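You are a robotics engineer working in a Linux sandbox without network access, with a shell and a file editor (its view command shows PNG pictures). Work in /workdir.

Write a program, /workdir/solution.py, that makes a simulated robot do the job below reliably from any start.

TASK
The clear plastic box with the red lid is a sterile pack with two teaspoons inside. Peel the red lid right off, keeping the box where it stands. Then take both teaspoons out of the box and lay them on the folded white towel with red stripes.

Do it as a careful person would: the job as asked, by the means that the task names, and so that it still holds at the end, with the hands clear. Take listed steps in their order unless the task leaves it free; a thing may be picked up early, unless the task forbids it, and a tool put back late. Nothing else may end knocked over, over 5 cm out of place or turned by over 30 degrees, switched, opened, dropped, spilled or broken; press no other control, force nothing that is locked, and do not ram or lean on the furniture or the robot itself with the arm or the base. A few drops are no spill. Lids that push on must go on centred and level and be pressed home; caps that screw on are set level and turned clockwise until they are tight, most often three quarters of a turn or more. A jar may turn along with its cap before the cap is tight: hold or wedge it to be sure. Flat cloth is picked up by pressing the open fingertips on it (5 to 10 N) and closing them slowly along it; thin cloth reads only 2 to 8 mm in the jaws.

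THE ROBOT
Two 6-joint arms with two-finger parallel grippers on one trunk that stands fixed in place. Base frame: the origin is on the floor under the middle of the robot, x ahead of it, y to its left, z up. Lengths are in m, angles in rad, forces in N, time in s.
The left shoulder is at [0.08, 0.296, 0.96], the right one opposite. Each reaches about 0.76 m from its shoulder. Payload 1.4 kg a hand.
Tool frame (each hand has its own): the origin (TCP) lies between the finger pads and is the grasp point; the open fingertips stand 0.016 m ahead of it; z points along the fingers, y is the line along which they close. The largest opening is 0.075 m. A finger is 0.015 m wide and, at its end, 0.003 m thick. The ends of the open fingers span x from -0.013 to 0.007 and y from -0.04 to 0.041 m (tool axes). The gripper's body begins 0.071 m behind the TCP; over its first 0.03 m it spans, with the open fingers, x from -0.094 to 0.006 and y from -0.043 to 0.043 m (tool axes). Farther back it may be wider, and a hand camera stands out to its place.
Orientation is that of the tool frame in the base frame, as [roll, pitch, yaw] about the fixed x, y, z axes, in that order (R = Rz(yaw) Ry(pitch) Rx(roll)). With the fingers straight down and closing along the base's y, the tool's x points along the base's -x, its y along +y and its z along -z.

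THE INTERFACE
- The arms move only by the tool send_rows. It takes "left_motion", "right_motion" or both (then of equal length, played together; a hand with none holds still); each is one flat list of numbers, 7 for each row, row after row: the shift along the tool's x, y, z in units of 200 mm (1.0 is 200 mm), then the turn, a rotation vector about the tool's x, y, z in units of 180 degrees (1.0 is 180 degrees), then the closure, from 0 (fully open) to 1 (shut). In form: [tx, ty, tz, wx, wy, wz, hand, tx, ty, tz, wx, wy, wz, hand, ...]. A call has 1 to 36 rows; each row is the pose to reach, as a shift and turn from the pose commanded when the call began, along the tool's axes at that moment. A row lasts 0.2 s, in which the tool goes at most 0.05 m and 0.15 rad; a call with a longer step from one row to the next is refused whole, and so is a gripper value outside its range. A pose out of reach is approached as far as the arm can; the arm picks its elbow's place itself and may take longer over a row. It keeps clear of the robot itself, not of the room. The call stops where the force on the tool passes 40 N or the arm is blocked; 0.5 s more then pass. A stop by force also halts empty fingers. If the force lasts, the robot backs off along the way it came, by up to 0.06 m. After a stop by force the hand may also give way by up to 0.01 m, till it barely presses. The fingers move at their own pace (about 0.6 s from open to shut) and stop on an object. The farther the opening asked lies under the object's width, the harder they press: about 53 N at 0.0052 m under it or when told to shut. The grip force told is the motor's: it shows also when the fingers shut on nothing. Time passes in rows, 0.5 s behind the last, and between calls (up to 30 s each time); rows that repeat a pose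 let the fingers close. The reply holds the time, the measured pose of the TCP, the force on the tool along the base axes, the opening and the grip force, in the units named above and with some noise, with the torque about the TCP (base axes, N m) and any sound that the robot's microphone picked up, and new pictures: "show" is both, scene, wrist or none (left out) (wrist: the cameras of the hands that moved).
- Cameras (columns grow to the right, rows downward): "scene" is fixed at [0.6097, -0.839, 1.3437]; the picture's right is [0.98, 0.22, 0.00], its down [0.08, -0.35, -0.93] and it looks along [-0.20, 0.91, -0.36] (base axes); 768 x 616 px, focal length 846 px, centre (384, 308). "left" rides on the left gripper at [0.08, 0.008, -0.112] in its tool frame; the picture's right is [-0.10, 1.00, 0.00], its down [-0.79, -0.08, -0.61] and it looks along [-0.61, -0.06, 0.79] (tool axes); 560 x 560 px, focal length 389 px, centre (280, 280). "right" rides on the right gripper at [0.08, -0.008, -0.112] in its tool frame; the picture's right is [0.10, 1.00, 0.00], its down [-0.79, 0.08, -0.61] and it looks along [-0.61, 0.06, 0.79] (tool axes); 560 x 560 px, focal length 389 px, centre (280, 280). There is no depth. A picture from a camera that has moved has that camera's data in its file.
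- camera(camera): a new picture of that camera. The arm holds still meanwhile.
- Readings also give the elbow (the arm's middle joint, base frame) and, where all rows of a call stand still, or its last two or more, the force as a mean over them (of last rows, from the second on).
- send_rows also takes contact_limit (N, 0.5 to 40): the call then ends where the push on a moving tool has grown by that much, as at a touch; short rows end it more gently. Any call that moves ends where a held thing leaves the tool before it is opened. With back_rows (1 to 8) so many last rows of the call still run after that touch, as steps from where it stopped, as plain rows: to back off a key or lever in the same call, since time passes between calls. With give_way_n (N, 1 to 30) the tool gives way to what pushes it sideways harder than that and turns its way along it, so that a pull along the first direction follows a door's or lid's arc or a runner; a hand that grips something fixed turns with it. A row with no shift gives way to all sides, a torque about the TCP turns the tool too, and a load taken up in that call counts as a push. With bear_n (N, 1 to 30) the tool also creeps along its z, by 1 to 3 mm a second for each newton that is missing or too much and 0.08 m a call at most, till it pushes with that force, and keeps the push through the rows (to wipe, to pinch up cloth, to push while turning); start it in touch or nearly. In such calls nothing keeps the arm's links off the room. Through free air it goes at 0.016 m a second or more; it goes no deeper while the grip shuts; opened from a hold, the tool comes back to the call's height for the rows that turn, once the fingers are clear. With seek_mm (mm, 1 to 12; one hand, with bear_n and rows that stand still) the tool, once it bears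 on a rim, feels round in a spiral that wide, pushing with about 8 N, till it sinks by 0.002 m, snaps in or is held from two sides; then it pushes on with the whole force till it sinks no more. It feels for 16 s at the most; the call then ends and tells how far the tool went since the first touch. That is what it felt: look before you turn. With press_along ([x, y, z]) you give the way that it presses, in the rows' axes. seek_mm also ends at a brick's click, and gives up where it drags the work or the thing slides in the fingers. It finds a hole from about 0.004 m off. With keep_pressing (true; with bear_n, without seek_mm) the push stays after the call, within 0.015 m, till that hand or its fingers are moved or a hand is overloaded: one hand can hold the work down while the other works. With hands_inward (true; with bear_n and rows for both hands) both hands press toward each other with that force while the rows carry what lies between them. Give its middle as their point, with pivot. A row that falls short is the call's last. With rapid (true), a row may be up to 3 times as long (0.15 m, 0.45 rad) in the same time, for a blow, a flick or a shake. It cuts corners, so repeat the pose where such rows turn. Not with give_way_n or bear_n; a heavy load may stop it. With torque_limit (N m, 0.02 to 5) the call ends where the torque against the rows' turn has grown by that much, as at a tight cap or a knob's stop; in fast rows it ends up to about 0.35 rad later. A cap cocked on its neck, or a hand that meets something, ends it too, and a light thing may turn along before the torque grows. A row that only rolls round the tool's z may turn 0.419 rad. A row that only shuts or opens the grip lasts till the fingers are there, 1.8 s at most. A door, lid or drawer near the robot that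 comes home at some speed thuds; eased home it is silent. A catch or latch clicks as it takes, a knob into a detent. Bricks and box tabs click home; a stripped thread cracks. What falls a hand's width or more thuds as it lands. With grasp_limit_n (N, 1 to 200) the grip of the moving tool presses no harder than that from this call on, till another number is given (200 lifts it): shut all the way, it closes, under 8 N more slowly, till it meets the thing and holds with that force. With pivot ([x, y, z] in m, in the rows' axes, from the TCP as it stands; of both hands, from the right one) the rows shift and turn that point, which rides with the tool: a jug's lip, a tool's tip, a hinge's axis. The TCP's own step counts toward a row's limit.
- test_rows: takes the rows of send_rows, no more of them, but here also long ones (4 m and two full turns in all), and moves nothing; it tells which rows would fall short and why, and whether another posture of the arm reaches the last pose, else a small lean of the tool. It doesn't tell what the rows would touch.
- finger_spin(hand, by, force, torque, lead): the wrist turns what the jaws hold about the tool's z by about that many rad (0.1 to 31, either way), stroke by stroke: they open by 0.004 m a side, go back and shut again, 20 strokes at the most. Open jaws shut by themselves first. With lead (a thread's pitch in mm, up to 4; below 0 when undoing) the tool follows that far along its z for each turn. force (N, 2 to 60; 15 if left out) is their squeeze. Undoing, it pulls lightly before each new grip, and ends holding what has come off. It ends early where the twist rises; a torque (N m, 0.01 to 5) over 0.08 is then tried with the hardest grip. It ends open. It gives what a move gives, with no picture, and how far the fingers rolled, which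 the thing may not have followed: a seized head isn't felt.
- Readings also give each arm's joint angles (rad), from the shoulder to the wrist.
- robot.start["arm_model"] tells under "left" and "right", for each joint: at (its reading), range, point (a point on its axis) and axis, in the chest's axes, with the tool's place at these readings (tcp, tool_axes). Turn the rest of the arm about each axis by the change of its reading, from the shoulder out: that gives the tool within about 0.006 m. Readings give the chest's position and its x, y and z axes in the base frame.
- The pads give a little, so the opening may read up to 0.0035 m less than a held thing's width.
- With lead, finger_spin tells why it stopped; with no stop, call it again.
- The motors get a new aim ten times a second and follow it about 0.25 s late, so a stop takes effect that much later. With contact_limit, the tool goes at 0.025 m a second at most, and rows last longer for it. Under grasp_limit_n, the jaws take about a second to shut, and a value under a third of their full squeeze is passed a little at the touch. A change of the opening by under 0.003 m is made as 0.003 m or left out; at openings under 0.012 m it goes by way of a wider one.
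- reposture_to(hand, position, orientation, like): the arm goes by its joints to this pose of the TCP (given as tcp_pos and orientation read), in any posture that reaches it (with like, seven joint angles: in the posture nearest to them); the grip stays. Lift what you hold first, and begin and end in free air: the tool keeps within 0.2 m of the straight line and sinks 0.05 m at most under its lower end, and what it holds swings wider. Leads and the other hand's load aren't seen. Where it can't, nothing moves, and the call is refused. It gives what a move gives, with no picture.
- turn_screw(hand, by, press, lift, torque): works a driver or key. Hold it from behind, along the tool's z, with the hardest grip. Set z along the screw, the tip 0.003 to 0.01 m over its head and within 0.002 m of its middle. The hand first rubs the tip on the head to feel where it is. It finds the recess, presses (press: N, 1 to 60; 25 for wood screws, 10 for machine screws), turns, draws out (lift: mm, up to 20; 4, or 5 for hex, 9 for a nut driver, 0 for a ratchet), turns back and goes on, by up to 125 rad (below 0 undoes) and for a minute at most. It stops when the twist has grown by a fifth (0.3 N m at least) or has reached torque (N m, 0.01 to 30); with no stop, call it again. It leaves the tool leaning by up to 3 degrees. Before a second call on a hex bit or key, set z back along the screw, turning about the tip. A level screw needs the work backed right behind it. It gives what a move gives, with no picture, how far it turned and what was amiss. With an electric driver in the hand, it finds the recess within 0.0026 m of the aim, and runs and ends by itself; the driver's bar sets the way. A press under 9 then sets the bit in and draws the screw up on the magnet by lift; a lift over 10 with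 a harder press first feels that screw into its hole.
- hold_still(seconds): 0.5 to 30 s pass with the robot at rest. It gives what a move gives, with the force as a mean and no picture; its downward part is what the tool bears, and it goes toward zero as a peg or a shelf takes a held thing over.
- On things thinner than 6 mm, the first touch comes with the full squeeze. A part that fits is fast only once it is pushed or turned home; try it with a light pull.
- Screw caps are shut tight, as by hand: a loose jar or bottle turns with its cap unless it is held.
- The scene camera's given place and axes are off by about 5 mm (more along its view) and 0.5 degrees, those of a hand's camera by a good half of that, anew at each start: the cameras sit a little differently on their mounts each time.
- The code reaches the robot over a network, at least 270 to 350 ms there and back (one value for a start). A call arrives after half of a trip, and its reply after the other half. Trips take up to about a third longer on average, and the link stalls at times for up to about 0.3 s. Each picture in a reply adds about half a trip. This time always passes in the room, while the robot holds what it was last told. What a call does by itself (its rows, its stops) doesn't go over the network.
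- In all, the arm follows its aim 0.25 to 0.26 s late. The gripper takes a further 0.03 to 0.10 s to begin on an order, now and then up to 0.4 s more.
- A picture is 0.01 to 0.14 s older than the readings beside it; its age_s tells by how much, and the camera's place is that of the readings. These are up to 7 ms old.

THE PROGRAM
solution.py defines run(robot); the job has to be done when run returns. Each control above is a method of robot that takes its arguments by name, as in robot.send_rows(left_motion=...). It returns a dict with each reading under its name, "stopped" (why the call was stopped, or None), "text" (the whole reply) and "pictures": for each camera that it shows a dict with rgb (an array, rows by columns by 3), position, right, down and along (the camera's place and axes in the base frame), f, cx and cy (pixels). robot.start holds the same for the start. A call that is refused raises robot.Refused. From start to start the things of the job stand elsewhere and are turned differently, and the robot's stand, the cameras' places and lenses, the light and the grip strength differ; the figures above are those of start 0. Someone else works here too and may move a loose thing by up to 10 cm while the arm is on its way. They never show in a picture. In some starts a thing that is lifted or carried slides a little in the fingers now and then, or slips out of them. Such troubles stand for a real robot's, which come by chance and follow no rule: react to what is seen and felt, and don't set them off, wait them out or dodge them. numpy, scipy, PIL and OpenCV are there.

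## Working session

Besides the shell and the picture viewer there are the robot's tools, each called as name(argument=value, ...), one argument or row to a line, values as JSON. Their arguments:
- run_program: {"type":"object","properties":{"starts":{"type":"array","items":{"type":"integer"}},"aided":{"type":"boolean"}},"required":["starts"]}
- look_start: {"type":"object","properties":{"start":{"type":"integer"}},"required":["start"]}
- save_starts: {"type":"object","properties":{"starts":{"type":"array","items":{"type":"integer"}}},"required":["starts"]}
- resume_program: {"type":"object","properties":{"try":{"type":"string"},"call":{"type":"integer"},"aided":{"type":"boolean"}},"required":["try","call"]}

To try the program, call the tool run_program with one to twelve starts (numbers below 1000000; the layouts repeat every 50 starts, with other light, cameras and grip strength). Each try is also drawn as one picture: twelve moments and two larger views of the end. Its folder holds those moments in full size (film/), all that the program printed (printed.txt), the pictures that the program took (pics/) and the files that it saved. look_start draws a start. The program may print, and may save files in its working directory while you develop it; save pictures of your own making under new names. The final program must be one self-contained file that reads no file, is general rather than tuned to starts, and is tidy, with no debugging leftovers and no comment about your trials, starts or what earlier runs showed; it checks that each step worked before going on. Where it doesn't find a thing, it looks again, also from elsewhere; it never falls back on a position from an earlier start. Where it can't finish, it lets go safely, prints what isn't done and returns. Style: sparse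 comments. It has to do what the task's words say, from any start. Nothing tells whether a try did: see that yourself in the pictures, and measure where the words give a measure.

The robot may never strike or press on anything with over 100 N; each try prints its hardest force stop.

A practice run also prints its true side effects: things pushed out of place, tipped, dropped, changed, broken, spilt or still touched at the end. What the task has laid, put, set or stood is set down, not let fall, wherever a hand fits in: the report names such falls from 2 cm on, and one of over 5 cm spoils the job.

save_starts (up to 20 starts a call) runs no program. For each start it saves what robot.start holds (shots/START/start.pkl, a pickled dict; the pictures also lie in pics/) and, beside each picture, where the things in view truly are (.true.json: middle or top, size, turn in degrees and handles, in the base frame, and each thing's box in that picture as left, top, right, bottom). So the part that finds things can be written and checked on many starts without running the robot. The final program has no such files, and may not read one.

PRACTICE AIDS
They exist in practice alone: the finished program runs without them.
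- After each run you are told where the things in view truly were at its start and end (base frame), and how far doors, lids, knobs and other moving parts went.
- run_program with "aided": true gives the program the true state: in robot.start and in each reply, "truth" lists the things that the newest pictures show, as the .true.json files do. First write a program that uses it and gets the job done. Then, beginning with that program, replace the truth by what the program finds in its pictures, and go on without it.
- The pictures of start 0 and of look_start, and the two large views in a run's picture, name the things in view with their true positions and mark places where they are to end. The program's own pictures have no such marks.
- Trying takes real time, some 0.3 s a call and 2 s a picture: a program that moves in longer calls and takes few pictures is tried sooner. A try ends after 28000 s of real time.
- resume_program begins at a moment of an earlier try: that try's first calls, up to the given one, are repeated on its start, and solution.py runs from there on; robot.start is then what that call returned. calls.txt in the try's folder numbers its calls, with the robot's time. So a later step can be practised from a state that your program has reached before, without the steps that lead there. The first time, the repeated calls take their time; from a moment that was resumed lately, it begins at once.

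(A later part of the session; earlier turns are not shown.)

```bash
cd /workdir && python3 - <<'E'
from PIL import Image, ImageDraw
import glob,os
fs=sorted(glob.glob('runs/069_start41/pics/*.png'))
fs=[f for f in fs if int(os.path.basename(f)[:3])>=176]
W=6
ims=[]
for f in fs:
    im=Image.open(f).convert('RGB').crop((0,0,560,260)).resize((280,130)); ImageDraw.Draw(im).text((2,2),os.path.basename(f),fill=(255,255,0)); ims.append(im)
H=(len(ims)+W-1)//W
o=Image.new('RGB',(W*280,H*130))
for i,im in enumerate(ims): o.paste(im,((i%W)*280,(i//W)*130))
o.save('/tmp/m.png')
E
cat dev/dbg.py; cat lg.sh mk.sh st.sh
```

```text
# ---- development only ----
import builtins, traceback, pickle, os, copy
np.set_printoptions(precision=1, suppress=True, linewidth=200)
_log = open('log.txt', 'w')
def log(*a):
    builtins.print(*a, file=_log); _log.flush()
def print(*a):
    builtins.print(*a); log('PRINT', *a)
_S = dict(n=0, told={}, states={}, rig=None)
def _truth(reply):
    k = 0
    for t in reply.get('truth') or []:
        if t['name'] in ('lid', 'food box', 'teaspoon', 'folded tea towel') and (t['centre'][2] > 0.8 or t['centre'][2] < 0.5):
            s = f"{t['name'].split()[-1]} {t['centre']} y{t['yaw']:.0f} t{t['tilt']}"
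            if s not in _S['told'].get('last', ()): k += 1; yield s
def _state(g):
    return dict(mean=g.belief.mean.copy(), cov=g.belief.cov.copy(), arms=[(a.aim.copy(), a.opening) for a in g.arms],
                extra={k: copy.deepcopy(v) for k, v in g.__dict__.items() if k not in ('robot', 'reply', 'belief', 'left', 'right', 'arms', 'ground')})
def _note(self, reply):
    _S['n'] += 1; _S['rig'] = self
    new = list(_truth(reply)); _S['told']['last'] = (list(_S['told'].get('last', ())) + new)[-12:]
    for t in reply.get('truth') or []:
        if t['name'] == 'folded tea towel': _S['towel'] = t
    sp = [t for t in reply.get('truth') or [] if t['name'] == 'teaspoon' and t['centre'][2] > 0.85]
    if len(sp) == 2: _S['spoons'] = sp
    _S['new'] = new; _S['truth'] = reply.get('truth')
_take = Rig.take
def take(self, reply):
    _note(self, reply); _take(self, reply)
Rig.take = take
def picture(self, name):
    _S['states'][_S['n']] = _state(self)
    reply = self.robot.camera(camera=name); _note(self, reply); p = reply['pictures'][name]
    _S.setdefault('pics', []).append(dict(n=_S['n'], name=name, C=self.camera(name, p), box=self.box(), truth=reply.get('truth'), at=[a.at() for a in self.arms], width=[a.width for a in self.arms],
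                                          q=[a.q for a in self.arms], pic=p, why=traceback.extract_stack()[-2].name))
    if name != 'scene':
        a = self.left if name == 'left' else self.right
        d = np.linalg.norm((a.chain(a.q)[0] @ a.mount)[:3, 3] - p['position']) * 1000
        if d > 1.6: log(f'      camera crept {d:.1f}')
    if _S['new']: log('      T:', '; '.join(_S['new']))
    return p
Rig.picture = picture
_send = Rig.send
def send(self, plans, **kw):
    _S['states'][_S['n']] = _state(self)
    ok = _send(self, plans, **kw); r = self.reply; Bi = np.linalg.inv(self.box())
    who = [f.name for f in traceback.extract_stack()[-4:-1]]
    for a in plans:
        T = Bi @ a.at()
        log(f"#{_S['n']} [{r['time']:.1f}] {who[-2]}/{who[-1]} {a.name[0].upper()} tip={(T[:3,3]+TIP*T[:3,2])*1000} dip={-np.degrees(np.arcsin(T[2,2])):.0f} lead={twist(a.at(), a.at(a.aim))[:3]*1000} F={a.force} w={a.width*1000:.1f} g={r[a.name+'_grasp_force']:.0f} {(r['stopped'] or '')[:90]}")
    for l in r['text'].split('\n'):
        if l.startswith('heard') or 'out of reach' in l: log('     ', l[:170])
    if _S['new']: log('      T:', '; '.join(_S['new']))
    return ok
Rig.send = send
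_fl = fit_lid
def fit_lid(*a):
    r = _fl(*a); _S['share'] = max(_S.get('share', 0), r[0]); return r
_up = Belief.update
def update(self, misfit, noise, gate):
    x = self.mean; r = misfit(x); H = np.column_stack([(misfit(x + d) - r) * 1e6 for d in np.eye(len(x)) * 1e-6])
    _S['chi'] = r @ np.linalg.inv(H @ self.cov @ H.T + noise) @ r
    return _up(self, misfit, noise, gate)
Belief.update = update
_st = spot_towel
def spot_towel(*a):
    r = _st(*a); _S['score'] = r[0]; return r
_ft = SpoonFinder.fit
def fit(self, *a):
    r = _ft(self, *a); _S.setdefault('fits', []).append(r); return r
SpoonFinder.fit = fit
_see = Rig.see_lid
def see_lid(self, name, pic):
    _S['share'] = 0; ok = _see(self, name, pic); a = self.left if name == 'left' else self.right
    log(f"   see_lid {name} {ok} share={_S['share']:.2f} chi={_S.get('chi', 0):.1f} box={self.belief.mean[:2]*1000} {np.degrees(self.belief.mean[2]):.1f} {self.belief.mean[39:] * ([1000] * 3 + [57] * 3) if self.belief.mean[39:].any() else ''} off={np.degrees(a.errors()[0])} sh={a.errors()[1]*1000} m={a.errors()[2][:3]*1000}")
    return ok
Rig.see_lid = see_lid
_tips = Rig.see_fingertips
def see_fingertips(self, arm, pic):
    ok = _tips(self, arm, pic); log('   tips', arm.name, ok, arm.errors()[2][:3] * 1000); return ok
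Rig.see_fingertips = see_fingertips
def _rel(job, spot):
    out = []
    for t in _S['truth'] or []:
        if t['name'] == 'teaspoon' and t['centre'][2] > 0.85:
            D = np.linalg.inv(place(*t['centre'][:2], np.radians(t['yaw']))) @ place(*spot)
            out.append((np.linalg.norm(D[:2, 3]) + abs(yaw_of(D)) * 0.05, f"d={D[0,3]*1000:.0f},{D[1,3]*1000:.0f},{np.degrees(yaw_of(D)):.0f}"))
    return min(out)[1] if out and min(out)[0] < 0.04 else 'F'
_sp = SpoonFinder.search
def search(self, xy, half, most=12):
    r = _sp(self, xy, half, most); job = _S['rig']
    if most != 12:
        _S['pics'][-1].update(towel=job.towel, lid=job.lid); return r
    _S['pics'][-1].update(xy=xy, half=half, towel=job.towel, lid=job.lid)
    log('   spoons', _S['pics'][-1]['name'], '|'.join(f' {s:.2f} {p[:2]*1000} {np.degrees(wrapped(p[2])):.0f} {_rel(job, p)} ' for s, p in r[:3])); return r
SpoonFinder.search = search
_tk = Job.take_spoon
def take_spoon(self, spot, lift):
    r = _tk(self, spot, lift); b = max(_S['fits'][-3:], key=lambda f: f[0]); self.refit = b[0], b[1] - spot; log('   take', r and (r[0].name, *r[1:]), f'refit {self.refit[0]:.2f}', self.refit[1] * [1000, 1000, 57], _rel(self, spot + self.refit[1])); return r
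Job.take_spoon = take_spoon
def _logged(name):
    f = getattr(Job, name)
    def g(self, *a, **k):
        r = f(self, *a, **k); log('   step', name, (r[0] * [1000, 1000, 57.3], round(r[1] * 1000)) if name == 'propped_spoon' and r else r, *([self.lid[:2, 3] * 1000, round(np.degrees(yaw_of(self.lid)))] if name == 'lid_is_off' and self.lid is not None else [])); return r
    setattr(Job, name, g)
for _n in ('reach_box', 'pinch_lid', 'hold_box', 'pop_lid', 'free_lid', 'lid_is_off', 'lay_spoon', 'find_box', 'propped_spoon'): _logged(_n)
_tw = Job.see_towel
def see_towel(self, name, pic):
    r = _tw(self, name, pic); log('   see_towel', name, r, f"{_S['score']:.2f}", self.towel[:2, 3] * 1000 if r else '', f'{np.degrees(yaw_of(self.towel)):.0f}' if r else ''); return r
Job.see_towel = see_towel
def variant():
    import fcntl
    with open('/workdir/dev/variant.txt', 'r+') as f:
        fcntl.flock(f, fcntl.LOCK_EX); v = f.read().split(); f.seek(0); f.truncate(); f.write(' '.join(v[1:] or v)); f.flush()
    return v[0]
def restore(cls, robot, folder, call):
    st = pickle.load(open(f'/workdir/runs/{folder}/state.pkl', 'rb'))
    now = robot.start; robot.start = {**st['start'], **now}
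    g = cls(robot); s = st['states'][call]
    g.belief.mean, g.belief.cov = s['mean'], s['cov']; g.__dict__.update(s['extra'])
    for a, (aim, opening) in zip(g.arms, s['arms']): a.aim, a.opening = aim, opening
    _S['n'] = call
    return g
_run = run
def run(robot):
    try:
        _run(robot)
    except Exception:
        log(traceback.format_exc()); builtins.print(traceback.format_exc()[-400:])
    if _S['rig']:
        job = _S['rig']; tr = getattr(job, 'end_truth', None) or _S.get('seen', {})
        t = _S.get('towel')
        if t:
            T = place(*t['centre'][:2], np.radians(t['yaw'])); out = []
            for sp in _S.get('spoons', []):
                spot = np.r_[sp['centre'][:2], np.radians(sp['yaw'])]
                out.append(f"{np.round(outside(T, TOWEL, spoon_line(spot, [-0.07, 0, 0.07])) * 1000)} z{sp['centre'][2]}")
            log('END', *out)
        _S['states'][_S['n']] = _state(_S['rig'])
        pickle.dump(dict(states=_S['states'], pics=_S.get('pics'), start={k: v for k, v in robot.start.items() if k != 'pictures'}), open('state.pkl', 'wb'))
#!/bin/bash
sed '/T:/{s/teaspoon[^;]*\(; \|$\)//g}; s/ off=.*//; s/ \[[0-9.]*\] / /' $1/log.txt | grep -v 'T: *$' | tr -s ' ' | tail -${2:-30} | cut -c1-${3:-150}
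#!/bin/bash
# mk.sh [extra files...] : src + extras -> solution.py
cd /workdir; cat src/[a-y]_*.py "$@" > solution.py; python3 -c "import ast;ast.parse(open('solution.py').read())"
#!/bin/bash
# st.sh 057 : steps per run
for d in runs/$1_start*; do echo -n "${d##*_}: "; grep "VARIANT\|BITE\|step \|heard\|out of reach\|PRINT\|Trouble\|^END" $d/log.txt | grep -v "find_box\|reach_box True\|pinch_lid True\|hold_box True\|propped_spoon None" | sed 's/ *step //; s/hand out of reach, approached as far as the arm can/OOR/; s/(1 is at the shoulder)//' | tr -s ' ' | tr '\n' ';' | cut -c1-${2:-500}; echo; done
```

View /tmp/m.png

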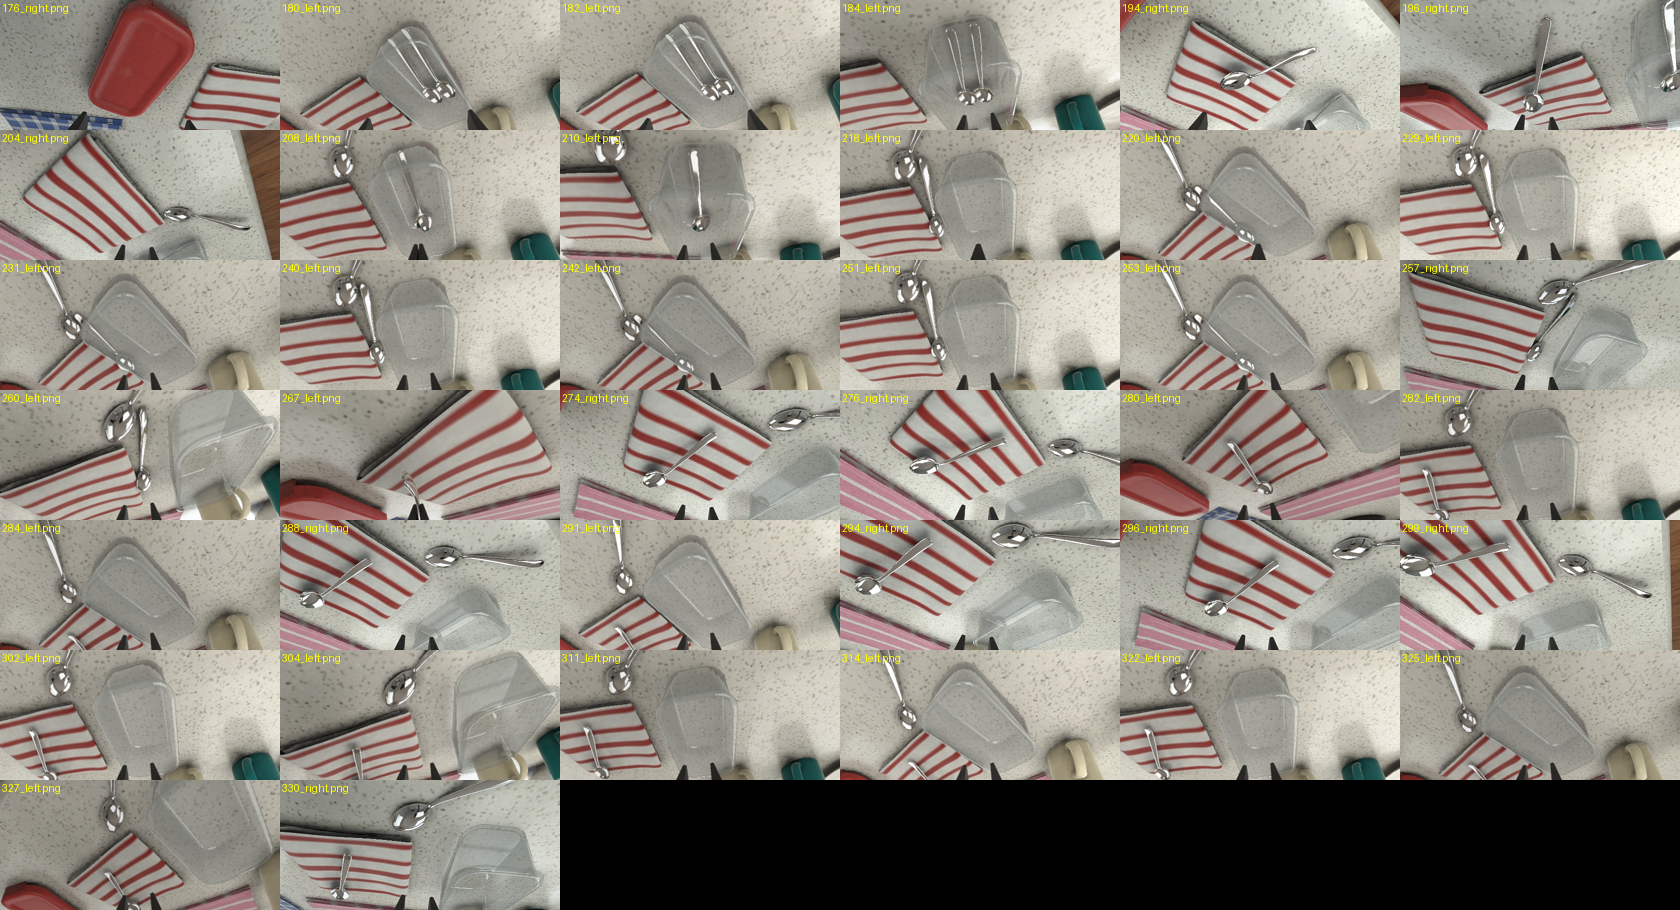

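```bash
cd /workdir && cat src/e_job.py
```

```text
# The job

HAND = np.array([(x, side * y, z) for side in (1, -1) for x, y, z in (
    (0.007, 0.013, 0.016), (0.005, 0.022, -0.015), (0.0, 0.036, -0.05), (0.006, 0.043, -0.075), (0.05, 0.02, -0.085),
    (0.1, 0.022, -0.1), (0.1, 0.022, -0.13))])


class Job(Rig):
    def __init__(self, robot):
        super().__init__(robot)
        self.towel = self.lid = self.lid_in_hand = self.dip = self.lost_at = None
        self.laid, self.bite, self.loose = [], 0.0056, False
        self.ground = TopView(WORKPLACE, (0.3, 0.7), COUNTER, 0.005)
        self.bare = np.zeros(self.ground.xy.shape[:2], bool)

    # Looking

    def first_reachable(self, arm, poses):
        for T in poses:
            if arm.reaches(T):
                return T
        raise Trouble(f'the {arm.name} arm cannot reach')

    def park(self, arm):
        T = pose((0.33, arm.side * 0.38, 1.07), facing(-arm.side * 30, 60))
        for attempt in range(4):
            if np.linalg.norm(twist(arm.at(), T)[:3]) < 0.05:
                return
            if attempt == 2:  # a joint may be at its end on the straight way
                self.send({arm: [arm.joints_for(T, arm.home)] * 2})
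            self.move(arm, raised(arm.at(), 1.04), T)
        raise Trouble(f'the {arm.name} arm is blocked')

    def look_from(self, arm, base, point, yaw, dip, roll=0.0):
        poses = (base @ pose(point, facing(yaw, dip - less, roll)) for less in range(0, 30, 4))
        self.move(arm, self.first_reachable(arm, poses))
        return self.picture(arm.name)

    def look_at(self, arm, xy, turn=0):
        """A picture with this point of the counter above the fingertips, from as steep as the arm can."""
        ray = arm.mount[:3, :3] @ unit([0, -0.4, 1])
        views = (pose([*xy, COUNTER], facing(arm.bearing(xy) + turn, dip)) @ pose(-0.3 * ray - arm.mount[:3, 3])
                 for dip in range(72, 36, -4))
        view = next((T for T in views if arm.reaches(T)), None)
        if view is None:
            return None
        self.park(self.arms[arm is self.left])
        self.move(arm, raised(arm.at(), 1.0), view)
        return self.picture(arm.name)

    def views(self, points, skip=0):
        """Pictures of the points, one after the other: with the nearer hand first, then from other sides."""
        angles = [(0, 0), (0, 20), (1, 0), (0, -20), (1, 20)]
        for (other, turn), xy in product(angles[skip:] + angles[:skip], points):
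            arm = self.arms[other ^ int(xy[1] < 0)]
            pic = self.look_at(arm, xy, turn)
            if pic:
                yield arm.name, pic, xy

    def see_towel(self, name, pic):
        """Spoons that lie on the towel move with it."""
        score, towel = spot_towel(pic, self.camera(name, pic))
        if score < 0.3:
            return False
        if self.laid:
            turn = wrapped(2 * (yaw_of(towel) - yaw_of(self.towel))) / 2
            shift = place(*towel[:2, 3], turn) @ np.linalg.inv(place(*self.towel[:2, 3]))
            self.laid = [np.r_[(shift @ place(*spot))[:2, 3], spot[2] + turn] for spot in self.laid]
        self.towel = towel
        return True

    def find_box(self):
        if any(self.see_lid('scene', self.picture('scene')) for _ in range(2)):
            return True
        points = [self.box()[:2, 3] + [0, side] for side in (0, 0.2, -0.2)]
        return any(self.see_lid(name, pic) or self.see_lid(name, pic) for name, pic, _ in self.views(points))

    def survey(self):
        """Finds the fingertips, the box, the towel and the bare counter on the right."""
        left, right = self.arms
        seen = self.see_lid('scene', self.robot.start['pictures']['scene'])
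        y = self.box()[1, 3]
        self.send({arm: arm.plan([backed(arm.at(), up=0.06), pose(arm.at()[:3, 3] + [0, 0, 0.13], facing(0, 74)),
                                  pose((0.35, y + side, z), facing(0, 68))])
                   for arm, side, z in ((left, 0.19, 1.04), (right, -0.3, 1.08))})
        for arm in self.arms:
            point = arm.at()[:3, 3]
            for yaw in (0, 20, -20):
                if self.see_fingertips(arm, self.look_from(arm, np.eye(4), point, yaw, 68)):
                    break
        if not (seen or self.find_box()):
            raise Trouble('the box with the red lid is not to be seen')
        self.see_lid('right', self.look_from(right, self.box(), (-0.12, -0.12, 0.16), 42, 48))
        for side in (-0.45, -0.25):
            pic = self.look_from(right, pose(self.box()[:3, 3]), (-0.13, side, 0.19), 0, 66)
            self.bare |= bare_counter(self.ground, pic, self.camera('right', pic))
        if not self.see_towel('right', pic):
            points = [self.box()[:2, 3] + [0, side] for side in (-0.3, -0.15, -0.5, 0.25)]
            if not any(self.see_towel(name, pic) for name, pic, _ in self.views(points)):
                raise Trouble('the striped towel is not to be seen')

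    # The lid

    def hold_pose(self, dip, depth, up=0.0):
        """The box is wider than the jaws, so they take its near end aslant: by one long wall and the far bevel."""
        ahead = facing(-20, 0)[:, 2]
        return self.box() @ tips_at([-0.049, 0.0055, 0.005 + up] + depth * ahead, facing(-20, dip))

    def reach_box(self):
        """Both hands come to the box, watching it; tells whether it stayed where it was."""
        left, right = self.arms
        for arm, *view in ((right, (-0.12, -0.12, 0.16), 42, 48), (right, (-0.07, -0.13, 0.12), 75, 25, 90),
                           (right, (-0.055, -0.11, 0.085), 80, 15, 90), (left, (-0.13, 0.03, 0.15), -15, 55),
                           (left, (-0.12, 0.035, 0.115), -20, 25)):
            if not self.see_lid(arm.name, self.look_from(arm, self.box(), *view)):
                return False
        dips = (dip for dip in range(4, 20) if all(left.reaches(self.hold_pose(dip, depth)) for depth in (-0.01, 0)))
        self.dip = next(dips, 20)
        return (self.move(left, self.hold_pose(self.dip + 6, -0.045, 0.04))
                and self.move(left, self.hold_pose(self.dip + 4, -0.035, 0.008), step=0.012)
                and self.see_lid('right', self.picture('right'))
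                and self.move(left, self.hold_pose(self.dip, -0.01, 0.001), step=0.006)
                and self.move(left, self.hold_pose(self.dip, -0.002), step=0.003))

    def pinch_pose(self):
        """One finger on top of the lid, the other under its skirt."""
        point = carry(self.seat(), [-0.045, self.bite - LID[1], 0.058])
        return tips_at(point, self.box()[:3, :3] @ facing(80, 15, 90))

    def pinch_lid(self):
        right = self.right
        right.opening = 0.045
        if not (self.see_lid('right', self.picture('right'))
                and self.move(right, backed(self.pinch_pose(), 0.03, 0.002))
                and self.see_lid('right', self.picture('right'))
                and self.move(right, self.pinch_pose(), step=0.006)):
            return False
        self.settle(right, self.pinch_pose(), 0.002)
        self.jaws(right, 0.0, grasp_limit_n=200)
        lid = pose(carry(self.seat(), [0, 0, LID_LOW]), self.box()[:3, :3])
        self.lid_in_hand = np.linalg.inv(right.at()) @ lid
        return self.has_lid() and right.width < 0.021

    def has_lid(self):
        return self.right.width > 0.012

    def hold_box(self):
        """Close gently: a hard grip alone would squeeze the box out of the jaws. The deeper it is, the wider."""
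        left = self.left
        for attempt in range(5):
            self.jaws(left, 0.062, grasp_limit_n=6)
            if left.width > 0.068 or not self.has_lid():
                return self.has_lid()
            deeper = min((0.07 - left.width) / 0.8, 0.006)
            self.jaws(left, OPEN)
            if attempt == 0 and left.force[0] > -7:
                self.move(left, self.hold_pose(self.dip, deeper - 0.002), step=0.003)
            else:
                self.draw_box(1.5 + 200 * deeper)
        return False

    def draw_box(self, force):
        """Where the counter's edge stops the left hand, the right one brings the box a little nearer."""
        right, before = self.right, self.right.at()
        self.send({right: [right.loaded(right.q, -force * self.box()[:3, 0], before[:3, 3])] * 3})
        self.send({right: [right.q] * 2})
        self.belief.mean[:2] += (right.at() - before)[:2, 3]

    def pop_lid(self):
        """The right hand draws the box into the left one's jaws, which then can grip harder, and pulls the lid up."""
        left, right = self.arms
        axes, point = self.box()[:3, :3], carry(self.box(), [-0.06, -0.028, 0.008])
        hold, pinch, rest = left.q, right.q, {arm: arm.aim for arm in self.arms}

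        def load(draw, pull):
            force = axes @ [-draw, 0, pull]
            aims = {right: right.loaded(pinch, force, point), left: left.loaded(hold, -force, point)}
            if np.abs(aims[left] - hold).max() > 0.18:
                del aims[left]
            done = self.send({arm: list(np.linspace(arm.aim, aim, 3)[1:]) for arm, aim in aims.items()})
            return done and self.has_lid()

        if load(3, 0) and load(7, 0):
            self.jaws(left, left.width - 0.007, grasp_limit_n=20)
            for pull in range(2, 12):
                risen = right.at()[2, 3] - right.at(pinch)[2, 3]
                if self.popped or risen > 0.018 or left.width < left.opening + 0.002 or not load(7, pull):
                    break
        self.send({arm: list(np.linspace(arm.aim, aim, 4)[1:]) for arm, aim in rest.items()})
        self.open_hand(left)
        return self.popped

    def free_lid(self):
        """The lower fingertip lies under the box's rim; with the lid's far side up first, the box rolls off it."""
        left, right = self.arms
        T, axes, hold = right.at(), self.box()[:3, :3], left.at()

        def way(tilt, out, up):
            R = spin(axes[:, 0] * np.radians(tilt)) @ T[:3, :3]
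            return tips_at(carry(T, [0, 0, TIP]) + axes @ [0, -out, up], R)

        self.move(left, backed(hold, 0.03), step=0.008)
        self.move(right, way(6, 0, 0), way(12, 0, 0), step=0.003)
        self.move(right, way(19.5, 0.0075, 0.03), step=0.002)
        self.move(right, way(10, 0.008, 0.04), step=0.006)
        if self.feel_box(backed(hold, 0.002)) or self.feel_box(backed(hold, -0.008)):
            return right.width > 0.008
        self.move(left, backed(hold, 0.03), step=0.008)
        self.move(right, way(6, 0, 0.01), T, step=0.004)
        self.popped, self.loose = False, True
        self.belief.loosen(Belief.SEAT, [0.003] * 3 + [0.08, 0.08, 0.02])
        return False

    def feel_box(self, T):
        """Whether the box stands between the left jaws; one that hangs from the lid feels narrower, if at all."""
        self.move(self.left, T, step=0.004)
        self.jaws(self.left, 0.058, grasp_limit_n=4)
        felt = self.left.width > 0.064
        self.open_hand(self.left)
        return felt

    def lid_spot(self):
        """The nearest patch of bare counter on which the right hand can lay the lid."""
        right, xy = self.right, self.ground.xy
        free = self.bare.copy()
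        for T, shape, margin in ((self.towel, TOWEL, 0.012), (self.box(), LID, 0.05)):
            free &= outside(T, shape, xy) > margin
        room = cv2.distanceTransform(free.astype(np.uint8), cv2.DIST_L2, 5) * self.ground.cell
        n = int(0.135 / self.ground.cell)
        X, Y = np.meshgrid(*[np.arange(-n, n + 1) * self.ground.cell] * 2)
        options = []
        for yaw in np.radians(np.arange(-110, 1, 10)):
            x, y = np.cos(yaw) * X + np.sin(yaw) * Y, np.cos(yaw) * Y - np.sin(yaw) * X
            shape = (rounded(x, y, *LID) < 0) | (rounded(x + 0.028, y + 0.075, 0.04, 0.035, 0.01) < 0)
            gap = cv2.erode(room, shape.astype(np.uint8), borderValue=0)[::2, ::2]
            for p, g in zip(xy[::2, ::2][gap > 0.005], gap[gap > 0.005]):
                options.append((np.linalg.norm(p - self.box()[:2, 3]) - 10 * min(g, 0.03), *p, yaw))
        for _, x, y, yaw in sorted(options)[:1500:3]:
            spot = place(x, y, yaw)
            if all(right.joints_for(T, right.q) is not None for T in self.lid_way(spot)):
                return spot
        raise Trouble('there is no free place for the lid')

    def lid_way(self, spot):
        """Poses of the hand: over the spot, with the lid's far edge down, with the fingers down, and drawn out."""
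        level = spot @ np.linalg.inv(self.lid_in_hand)
        tips, ahead = carry(level, [0, 0, TIP]), unit(level[:3, 2] * [1, 1, 0])
        R = spin(np.cross([0, 0, 1], ahead) * np.radians(14)) @ level[:3, :3]
        return [backed(level, up=0.055)] + [tips_at(tips + [0, 0, up] - back * ahead, R)
                                            for up, back in ((0.022, 0), (0.005, 0), (0.009, 0.016), (0.07, 0.035))]

    def lay_lid(self):
        """Returns where the lid has left the hand."""
        right = self.right
        over, edge, down, out, clear = self.lid_way(self.lid_spot())
        aside = pose(self.box()[:3, 1] * -0.085) @ right.at()
        self.move(right, aside, over, step=0.025)
        if right.width < 0.008:
            return (right.at() @ self.lid_in_hand)[:2, 3]
        self.move(right, edge, step=0.008)
        self.jaws(right, 0.0, grasp_limit_n=5)
        self.move(right, down, step=0.004)
        self.jaws(right, 0.026, grasp_limit_n=200)
        self.move(right, out, step=0.006)
        self.move(right, clear)
        return (over @ self.lid_in_hand)[:2, 3]

    def withdraw(self, arm):
        self.open_hand(arm)
        self.move(arm, backed(arm.at(), 0.035, 0.008), step=0.008)
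        self.park(arm)

    def lid_is_off(self, xy):
        """Looks for the lid near where it left the hand, and whether the box is uncovered."""
        lids = (spot_lid(pic, self.camera(name, pic), COUNTER + LID_HEIGHT) for name, pic, _ in self.views([xy]))
        lid, box = next((T for T in lids if T is not None), place(*xy)), self.box()
        top = TopView(box[:2, 3], (0.1, 0.1), COUNTER + BOX_TOP, 0.004)
        mouth = outside(box, BOX, top.xy) < -0.008
        reds = (top.lay(pic, self.camera(name, pic), red_mask(pic)) for name, pic, _ in self.views([box[:2, 3]]))
        if next((red[mouth].mean() for red in reds), 1.0) > 0.3:
            return False
        self.lid = lid
        return True

    def peel_lid(self):
        """One try; a shallow pinch slides off the lid and a deep one takes the box's rim too, so the bite adapts."""
        held = self.reach_box() and self.pinch_lid() and self.hold_box()
        if held and (self.pop_lid() or self.loose) and self.has_lid() and self.free_lid():
            return True
        if not self.has_lid():
            self.bite += 0.002
        elif held:
            self.bite -= 0.0025
        return False

    def remove_lid(self):
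        for attempt in range(8):
            self.loose |= attempt > 1  # a pop may go unheard
            lifted = self.peel_lid()
            xy = self.lay_lid() if lifted else self.box()[:2, 3]
            for arm in self.arms[::-1]:
                self.withdraw(arm)
            if lifted or self.popped:
                if self.lid_is_off(xy):
                    return
                self.belief.loosen(Belief.SEAT, [0.01] * 3 + [0.1] * 3)
            self.belief.loosen(Belief.BOX, [0.005, 0.005, 0.05])
            if not self.find_box():
                if self.loose and self.lid_is_off(xy):
                    return
                break
        raise Trouble('the lid does not come off')
```

```bash
cd /workdir && ./mk.sh dev/dbg.py && cat src/d_arm.py
```

```text
# The arms

PLAY = np.array([0.004, 0.009, 0.009, 0.007, 0.007, 0.006])
LEAST_BEND = 0.75  # a straighter elbow reads its friction as a great force
WRIST_SAG = 0.035
STIFFNESS = np.array([80.0, 80.0, 80.0, 10.0, 10.0, 10.0])


class Belief:
    """A Kalman estimate of the box's place, the lid's seat on it, and the errors of the scene camera and the arms."""
    BOX, SCENE, SEAT = slice(0, 3), slice(3, 9), slice(39, 45)
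    ARMS = {'left': slice(9, 24), 'right': slice(24, 39)}

    def __init__(self):
        arm = [0.007] * 3 + [0.05] * 3 + [0.012] * 3 + [0.004] * 3 + [0.006] * 3
        self.mean = np.r_[WORKPLACE, np.zeros(43)]
        self.cov = np.diag(np.square([0.3, 0.3, 0.5] + [0.006] * 3 + [0.008] * 3 + arm * 2 + [0.0] * 6))

    def loosen(self, part, spreads):
        self.cov[part, part] += np.diag(np.square(spreads))

    def update(self, misfit, noise, gate):
        """Take in a measurement, given as a function that should be zero, unless it is too unlikely."""
        x = self.mean
        for _ in range(3):
            r = misfit(x)
            H = np.column_stack([(misfit(x + d) - r) * 1e6 for d in np.eye(len(x)) * 1e-6])
            weight = np.linalg.inv(H @ self.cov @ H.T + noise)
            surprise, gain = r + H @ (self.mean - x), self.cov @ H.T @ weight
            x = self.mean - gain @ surprise
        if surprise @ weight @ surprise > gate:
            return False
        self.mean, self.cov = x, self.cov - gain @ H @ self.cov
        return True


class Arm:
    """Kinematics in joint readings; the poses that go in and out are true ones."""

    def __init__(self, name, start, belief):
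        model, chest = start['arm_model'][name], np.array(start['chest position'])
        self.name, self.belief, self.side = name, belief, 1 if name == 'left' else -1
        self.used = [i for i, axis in enumerate(model['axis']) if any(axis)]
        self.axes = np.array([unit(model['axis'][i]) for i in self.used])
        self.points = np.array(model['point'])[self.used] + chest
        self.zero = np.array(model['at'])[self.used]
        self.ends = (np.array(model['range'])[self.used] + [0.02, -0.02]).T
        self.low, self.high = self.ends.copy()
        self.low[2] = max(self.low[2], LEAST_BEND)
        self.high[3] -= WRIST_SAG
        self.tool = pose(model['tcp'] + chest, Rotation.from_matrix(np.array(model['tool_axes']).T).as_matrix())
        self.mount = pose([0.08, self.side * 0.0079, -0.1113],
                          frame([-0.6091, -self.side * 0.0598, 0.7908], [-self.side * 0.0975, 0.9952, 0.0]))
        self.read(start)
        self.home, self.aim, self.opening = self.q, self.q, OPEN

    def chain(self, q):
        T, axes, points = np.eye(4), [], []
        for axis, point, angle in zip(self.axes, self.points, q - self.zero):
            axes.append(T[:3, :3] @ axis)
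            points.append(carry(T, point))
            R = spin(axis * angle)
            T = T @ pose(point - R @ point, R)
        T = T @ self.tool
        return T, np.hstack([np.cross(axes, T[:3, 3] - np.array(points)), axes]).T

    def solve(self, T, q, low=-np.inf, high=np.inf, turn=0.2):
        weight = np.array([1, 1, 1, turn, turn, turn])
        for _ in range(30):
            now, J = self.chain(q)
            e, J = twist(now, T) * weight, J * weight[:, None]
            for _ in range(2):
                step = np.linalg.solve(J.T @ J + 2e-5 * np.eye(6), J.T @ e)
                J = J * ~((q <= low) & (step < 0) | (q >= high) & (step > 0))
            q, before = np.clip(q + np.clip(step, -0.3, 0.3), low, high), q
            if np.abs(q - before).max() < 1e-4:
                break
        return q, np.linalg.norm(e)

    def read(self, reply):
        value = {key[len(self.name) + 1:]: v for key, v in reply.items() if key.startswith(self.name)}
        T = pose(value['tcp_pos'], Rotation.from_euler('xyz', value['orientation']).as_matrix())
        self.q = self.solve(T, np.array(value['joint angles'])[self.used])[0]
        self.width, self.grip, self.force = value['width'], value['grasp_force'], np.array(value['wrist_force'])

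    def holds(self):
        return self.width > 0.001 and self.grip > 3

    def errors(self, x=None):
        return np.split((self.belief.mean if x is None else x)[Belief.ARMS[self.name]], [6, 9])

    def at(self, q=None, x=None):
        offset, shift, _ = self.errors(x)
        return pose(shift) @ self.chain((self.q if q is None else q) + offset)[0]

    def camera_mount(self, x=None):
        return self.mount @ motion(self.errors(x)[2])

    def joints_for(self, T, near, leaning=False):
        """Joint readings for a true pose, or None where it is out of reach; leaning gives up the exact turn."""
        offset, shift, _ = self.errors()
        for turn, within in ((0.2, 0.003), (0.03, 0.015))[:1 + leaning]:
            q, miss = self.solve(pose(-shift) @ T, near + offset, self.low + offset, self.high + offset, turn)
            if miss < within:
                return q - offset
        return None

    def reaches(self, T):
        return any(self.joints_for(T, near) is not None for near in (self.q, self.home))

    def bearing(self, xy):
        """The direction of a point from the shoulder, in degrees."""
        return np.degrees(np.arctan2(*(xy - self.points[0, :2])[::-1]))

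    def plan(self, goals, step=0.035):
        """Joint aims along straight lines through the goals; each joint is led by its dead band."""
        q, before, aims = self.q, self.at(), []
        lead = np.clip(self.aim - q, -PLAY, PLAY)
        for T in goals:
            d = twist(before, T)
            n = int(max(np.linalg.norm(d[:3]) / step, np.linalg.norm(d[3:]) / 0.11)) + 1
            for part in np.arange(1, n + 1) / n:
                between = pose(before[:3, 3] + d[:3] * part, spin(d[3:] * part) @ before[:3, :3])
                ahead = self.joints_for(between, q, leaning=True)
                if ahead is None:
                    raise Trouble(f'a pose is out of reach of the {self.name} arm')
                lead, q = np.clip(lead + 8 * (ahead - q), -PLAY, PLAY), ahead
                aims.append(q + lead)
            before = T
        return aims + aims[-1:]

    def loaded(self, q, force, point):
        """The aim with which the soft joints, standing at q, exert a force through a point."""
        J = self.chain(q + self.errors()[0])[1]
        return q + J.T @ np.r_[force, np.cross(point - self.at(q)[:3, 3], force)] / STIFFNESS

    def divided(self, aims):
        steps, before = [], self.aim
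        for aim in np.clip(aims, *self.ends):
            d = twist(self.chain(before)[0], self.chain(aim)[0])
            n = int(max(np.linalg.norm(d[:3]) / 0.045, np.linalg.norm(d[3:]) / 0.135)) + 1
            steps += list(np.linspace(before, aim, n + 1)[1:])
            before = aim
        return steps

    def rows(self, aims):
        base, rows = np.linalg.inv(self.chain(self.aim)[0]), []
        for aim in aims:
            d = twist(np.eye(4), base @ self.chain(aim)[0])
            rows += [*d[:3] / 0.2, *d[3:] / np.pi, np.clip(1 - self.opening / OPEN, 0, 1)]
        return [float(v) for v in rows]


class Rig:
    """Moves the arms and keeps the belief up to date."""

    def __init__(self, robot):
        self.robot, self.reply, self.belief, self.popped = robot, robot.start, Belief(), False
        self.left, self.right = self.arms = [Arm(name, robot.start, self.belief) for name in ('left', 'right')]

    def take(self, reply):
        self.reply = reply
        self.popped |= 'pop' in str(reply.get('heard'))
        for arm in self.arms:
            arm.read(reply)

    def send(self, plans, **options):
        """Play the arms' joint aims together; tells whether they ran to the end, with no stop or row out of reach."""
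        plans = {arm: arm.divided(aims) for arm, aims in plans.items()}
        count = max(map(len, plans.values()))
        for first in range(0, count, 36):
            parts = {arm: (aims + aims[-1:] * count)[first:min(first + 36, count)] for arm, aims in plans.items()}
            self.take(self.robot.send_rows(**{f'{arm.name}_motion': arm.rows(part) for arm, part in parts.items()},
                                           **options))
            if self.reply['stopped']:
                for arm in self.arms:
                    arm.aim = arm.q
                return False
            short = re.search(r'out of reach.*?row (\d+)', self.reply['text'])
            for arm, part in parts.items():
                arm.aim = part[int(short[1]) - 1 if short else -1]
            if short:
                return False
        return True

    def move(self, arm, *goals, step=0.035):
        """A move through free air; tells whether it got there."""
        done = self.send({arm: arm.plan(goals, step)})
        if np.linalg.norm(arm.force) < 12:
            arm.aim = arm.q + np.clip(arm.aim - arm.q, -1.7 * PLAY, 1.7 * PLAY)
        return done and np.linalg.norm(twist(arm.at(), goals[-1])[:3]) < 0.015

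    def settle(self, arm, T, within=0.001):
        """Work off what friction has left of the way to T."""
        for _ in range(4):
            q = arm.joints_for(T, arm.q)
            if q is None or np.linalg.norm(twist(arm.at(), T)[:3]) < within or np.linalg.norm(arm.force) > 12:
                break
            rest, lead = q - arm.q, np.clip(arm.aim - arm.q, -1.5 * PLAY, 1.5 * PLAY)
            push = np.sign(rest) * np.maximum(lead * np.sign(rest), 0.7 * PLAY)
            self.send({arm: [q + np.where(np.abs(rest) < 0.0007, 0.5 * lead, push)] * 2})

    def jaws(self, arm, opening, **options):
        arm.opening = opening
        return self.send({arm: [arm.aim] * 2}, **options)

    def open_hand(self, arm):
        """Jaws that hold something nearly as wide as they open ignore the order till they have squeezed it."""
        for squeezed in (0.069, 0.066, 0.06):
            self.jaws(arm, OPEN)
            if arm.width > 0.074 and arm.grip < 3:
                return
            if arm.width > 0.071:
                self.jaws(arm, squeezed, grasp_limit_n=200)
        raise Trouble(f'the {arm.name} hand does not open')

    def picture(self, name):
        return self.robot.camera(camera=name)['pictures'][name]

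    def camera(self, name, pic, x=None):
        x = self.belief.mean if x is None else x
        if name == 'scene':
            return pose(pic['position'], frame(pic['along'], pic['right'])) @ motion(x[Belief.SCENE])
        arm = self.left if name == 'left' else self.right
        return arm.at(x=x) @ arm.camera_mount(x)

    def box(self, x=None):
        return place(*(self.belief.mean if x is None else x)[Belief.BOX])

    def seat(self, x=None):
        """The box's frame as the lid has it, which differs only once the lid has come loose."""
        shift = motion((self.belief.mean if x is None else x)[Belief.SEAT])
        return self.box(x) @ LID_MIDDLE @ shift @ np.linalg.inv(LID_MIDDLE)

    def see_fingertips(self, arm, pic):
        """Learn from the open fingertips how the camera sits on the hand; tells whether both were seen."""
        seen = 0
        for point, shift in fingertip_shifts(pic, arm.side):
            pixel = project(pic, arm.mount, point)[0] + shift
            seen += self.belief.update(lambda x: project(pic, arm.camera_mount(x), point)[0] - pixel, np.eye(2), 16)
        return seen == 2

    def see_lid(self, name, pic):
        """Learn from the outline of the lid on its box; tells whether it was seen about where it was expected."""
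        C = self.camera(name, pic)
        share, seen, cov = fit_lid(pic, aim_at_lid(pic, np.linalg.inv(self.seat()) @ C))
        spotted = spot_lid(pic, C) if share < 0.75 else None
        if spotted is not None:
            fits = [fit_lid(pic, aim_at_lid(pic, np.linalg.inv(place(*spotted[:2, 3], yaw)) @ C))
                    for yaw in (yaw_of(spotted), 0.0)]
            share, seen, cov = max([(share, seen, cov)] + [f for f in fits if f[0] > 0.75], key=lambda f: f[0])
        if share < 0.45:
            return False

        def misfit(x):
            D = seen @ np.linalg.inv(self.camera(name, pic, x)) @ self.seat(x)
            return twist(LID_MIDDLE, D @ LID_MIDDLE)

        noise = cov + np.diag(np.square([0.001] * 3 + [0.005] * 3))
        if self.belief.update(misfit, noise, 30):
            return True
        if share > 0.75:
            self.belief.loosen(Belief.BOX, [0.3, 0.3, 0.5])
            self.belief.update(misfit, noise, 60)
        return False
```

run_program(
  starts=[41],
  aided=true,
)

```text
start 41: the program ran to its end; ended at 210 s after 111 calls; force stops 0; side effects: none; picture: runs/070_start41/film.png
truly, at the start (base frame, m): food box middle [0.5, 0.08, 0.93], turned 0.0 degrees; teaspoon middle [0.5, 0.092, 0.912], turned 1.0 degrees; folded tea towel middle [0.543, -0.088, 0.908], turned -180.0 degrees; teaspoon middle [0.5, 0.068, 0.911], turned 1.0 degrees; cutlery drawer middle [0.573, 0.356, 0.726], slid to 0.0 (shut 0.0, open 0.42); lid middle [0.5, 0.08, 0.959], turned 0.0 degrees; mug middle [0.67, 0.265, 0.947], turned -150.0 degrees; side plate middle [0.72, 0.435, 0.91], turned -90.0 degrees; crockery cupboard door middle [0.377, -0.232, 0.475], turned to 0.0 degrees (shut 0.0, open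 100.0)
truly, at the end (base frame, m): food box middle [0.502, 0.076, 0.93], turned -4.0 degrees; teaspoon middle [0.522, -0.088, 0.924], turned -39.0 degrees; folded tea towel middle [0.544, -0.089, 0.908], turned -180.0 degrees; teaspoon middle [0.516, -0.11, 0.925], turned -40.0 degrees; lid middle [0.51, -0.29, 0.918], turned -32.0 degrees; mug middle [0.67, 0.265, 0.947], turned -150.0 degrees; cutlery drawer middle [0.573, 0.356, 0.726], slid to 0.0 (shut 0.0, open 0.42); side plate middle [0.72, 0.435, 0.91], turned -90.0 degrees; tumbler middle [0.7, 0.595, 0.946], turned -90.0 degrees; mug middle [0.68, 0.14, 0.947], turned 160.0 degrees
truly, parts that move: cutlery drawer slides from 0 (shut) to 420 (open) mm: 0 at the start, 0 to 0 on the way, 0 at the end; crockery cupboard door turns from 0 (shut) to 100 (open) degrees: 0 at the start, 0 to 0 on the way, 0 at the end; kettle switch turns from 0 (shut) to 14 (open) degrees: 0 at the start, 0 to 0 on the way, 0 at the end
```

```bash
cd /workdir && python3 - <<'E'
from PIL import Image, ImageDraw
fs=['204_right','288_right','299_right','291_left','302_left','304_left']
o=Image.new('RGB',(3*560,2*240))
for i,f in enumerate(fs):
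    im=Image.open(f'runs/069_start41/pics/{f}.png').convert('RGB').crop((0,0,560,240)); ImageDraw.Draw(im).text((2,2),f,fill=(255,0,255)); o.paste(im,((i%3)*560,(i//3)*240))
o.save('/tmp/m.png')
E
cat runs/069_start41/pics/288_right.json; ls dev; cat src/a_geo.py | head -60
```

```text
{"position": [0.3333, -0.1364, 1.1202], "right": [-0.6505, 0.7594, -0.0147], "down": [0.3092, 0.2824, 0.9081], "along": [0.6937, 0.5862, -0.4185], "f": 389.0, "cx": 280.0, "cy": 280.0, "age_s": 0.047}arm.py
bx.py
d_job_old.py
dbg.py
e1.py
e2.py
e3.py
e4.py
e5.py
e6.py
e7.py
e8.py
e9.py
g1.pkl
g1.py
g2.py
g3.py
kin.py
kp.py
ld.py
lib0.py
lib1.py
o1.py
o2.py
pin.py
pre.py
quiet.py
r1.py
r2.py
r3.py
r4.py
s1.py
s2.py
s3.py
sab.py
sab2.py
shapefit.py
sum.py
t1.py
t2.py
t3.py
t4.py
t5.py
t6.py
t7.py
t8.py
t9.py
t_bite.py
t_feel.py
t_park.py
t_pinch.py
tools.py
v1.py
v2.py
v3.py
v4.py
variant.txt
vis0.py
x1.py
x10.py
x11.py
x12.py
x13.py
x2.py
x3.py
x4.py
x5.py
x6.py
x7.py
x8.py
x9.py
"""Peel the lid off the sterile box and lay its two teaspoons on the striped towel."""
import re
from itertools import product

import cv2
import numpy as np
from scipy.ndimage import gaussian_filter, map_coordinates
from scipy.optimize import least_squares
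from scipy.spatial.transform import Rotation

COUNTER = 0.9
WORKPLACE = (0.55, 0.0)
OPEN = 0.075
TIP = 0.016


class Trouble(Exception):
    pass


# Geometry

def pose(p, R=np.eye(3)):
    T = np.eye(4)
    T[:3, :3], T[:3, 3] = R, p
    return T


def unit(v):
    return np.asarray(v, float) / np.linalg.norm(v)


def spin(w):
    return cv2.Rodrigues(np.asarray(w, float))[0]


def frame(z, x):
    z = unit(z)
    x = unit(x - z * np.dot(x, z))
    return np.column_stack([x, np.cross(z, x), z])


def twist(A, B):
    """Shift and turn from pose A to pose B."""
    return np.r_[B[:3, 3] - A[:3, 3], Rotation.from_matrix(B[:3, :3] @ A[:3, :3].T).as_rotvec()]


def motion(d):
    return pose(d[:3], spin(d[3:]))


def carry(T, points):
    return np.asarray(points) @ T[:3, :3].T + T[:3, 3]


def place(x, y, yaw=0.0):
    return pose([x, y, COUNTER], spin([0, 0, yaw]))


def yaw_of(T):
```

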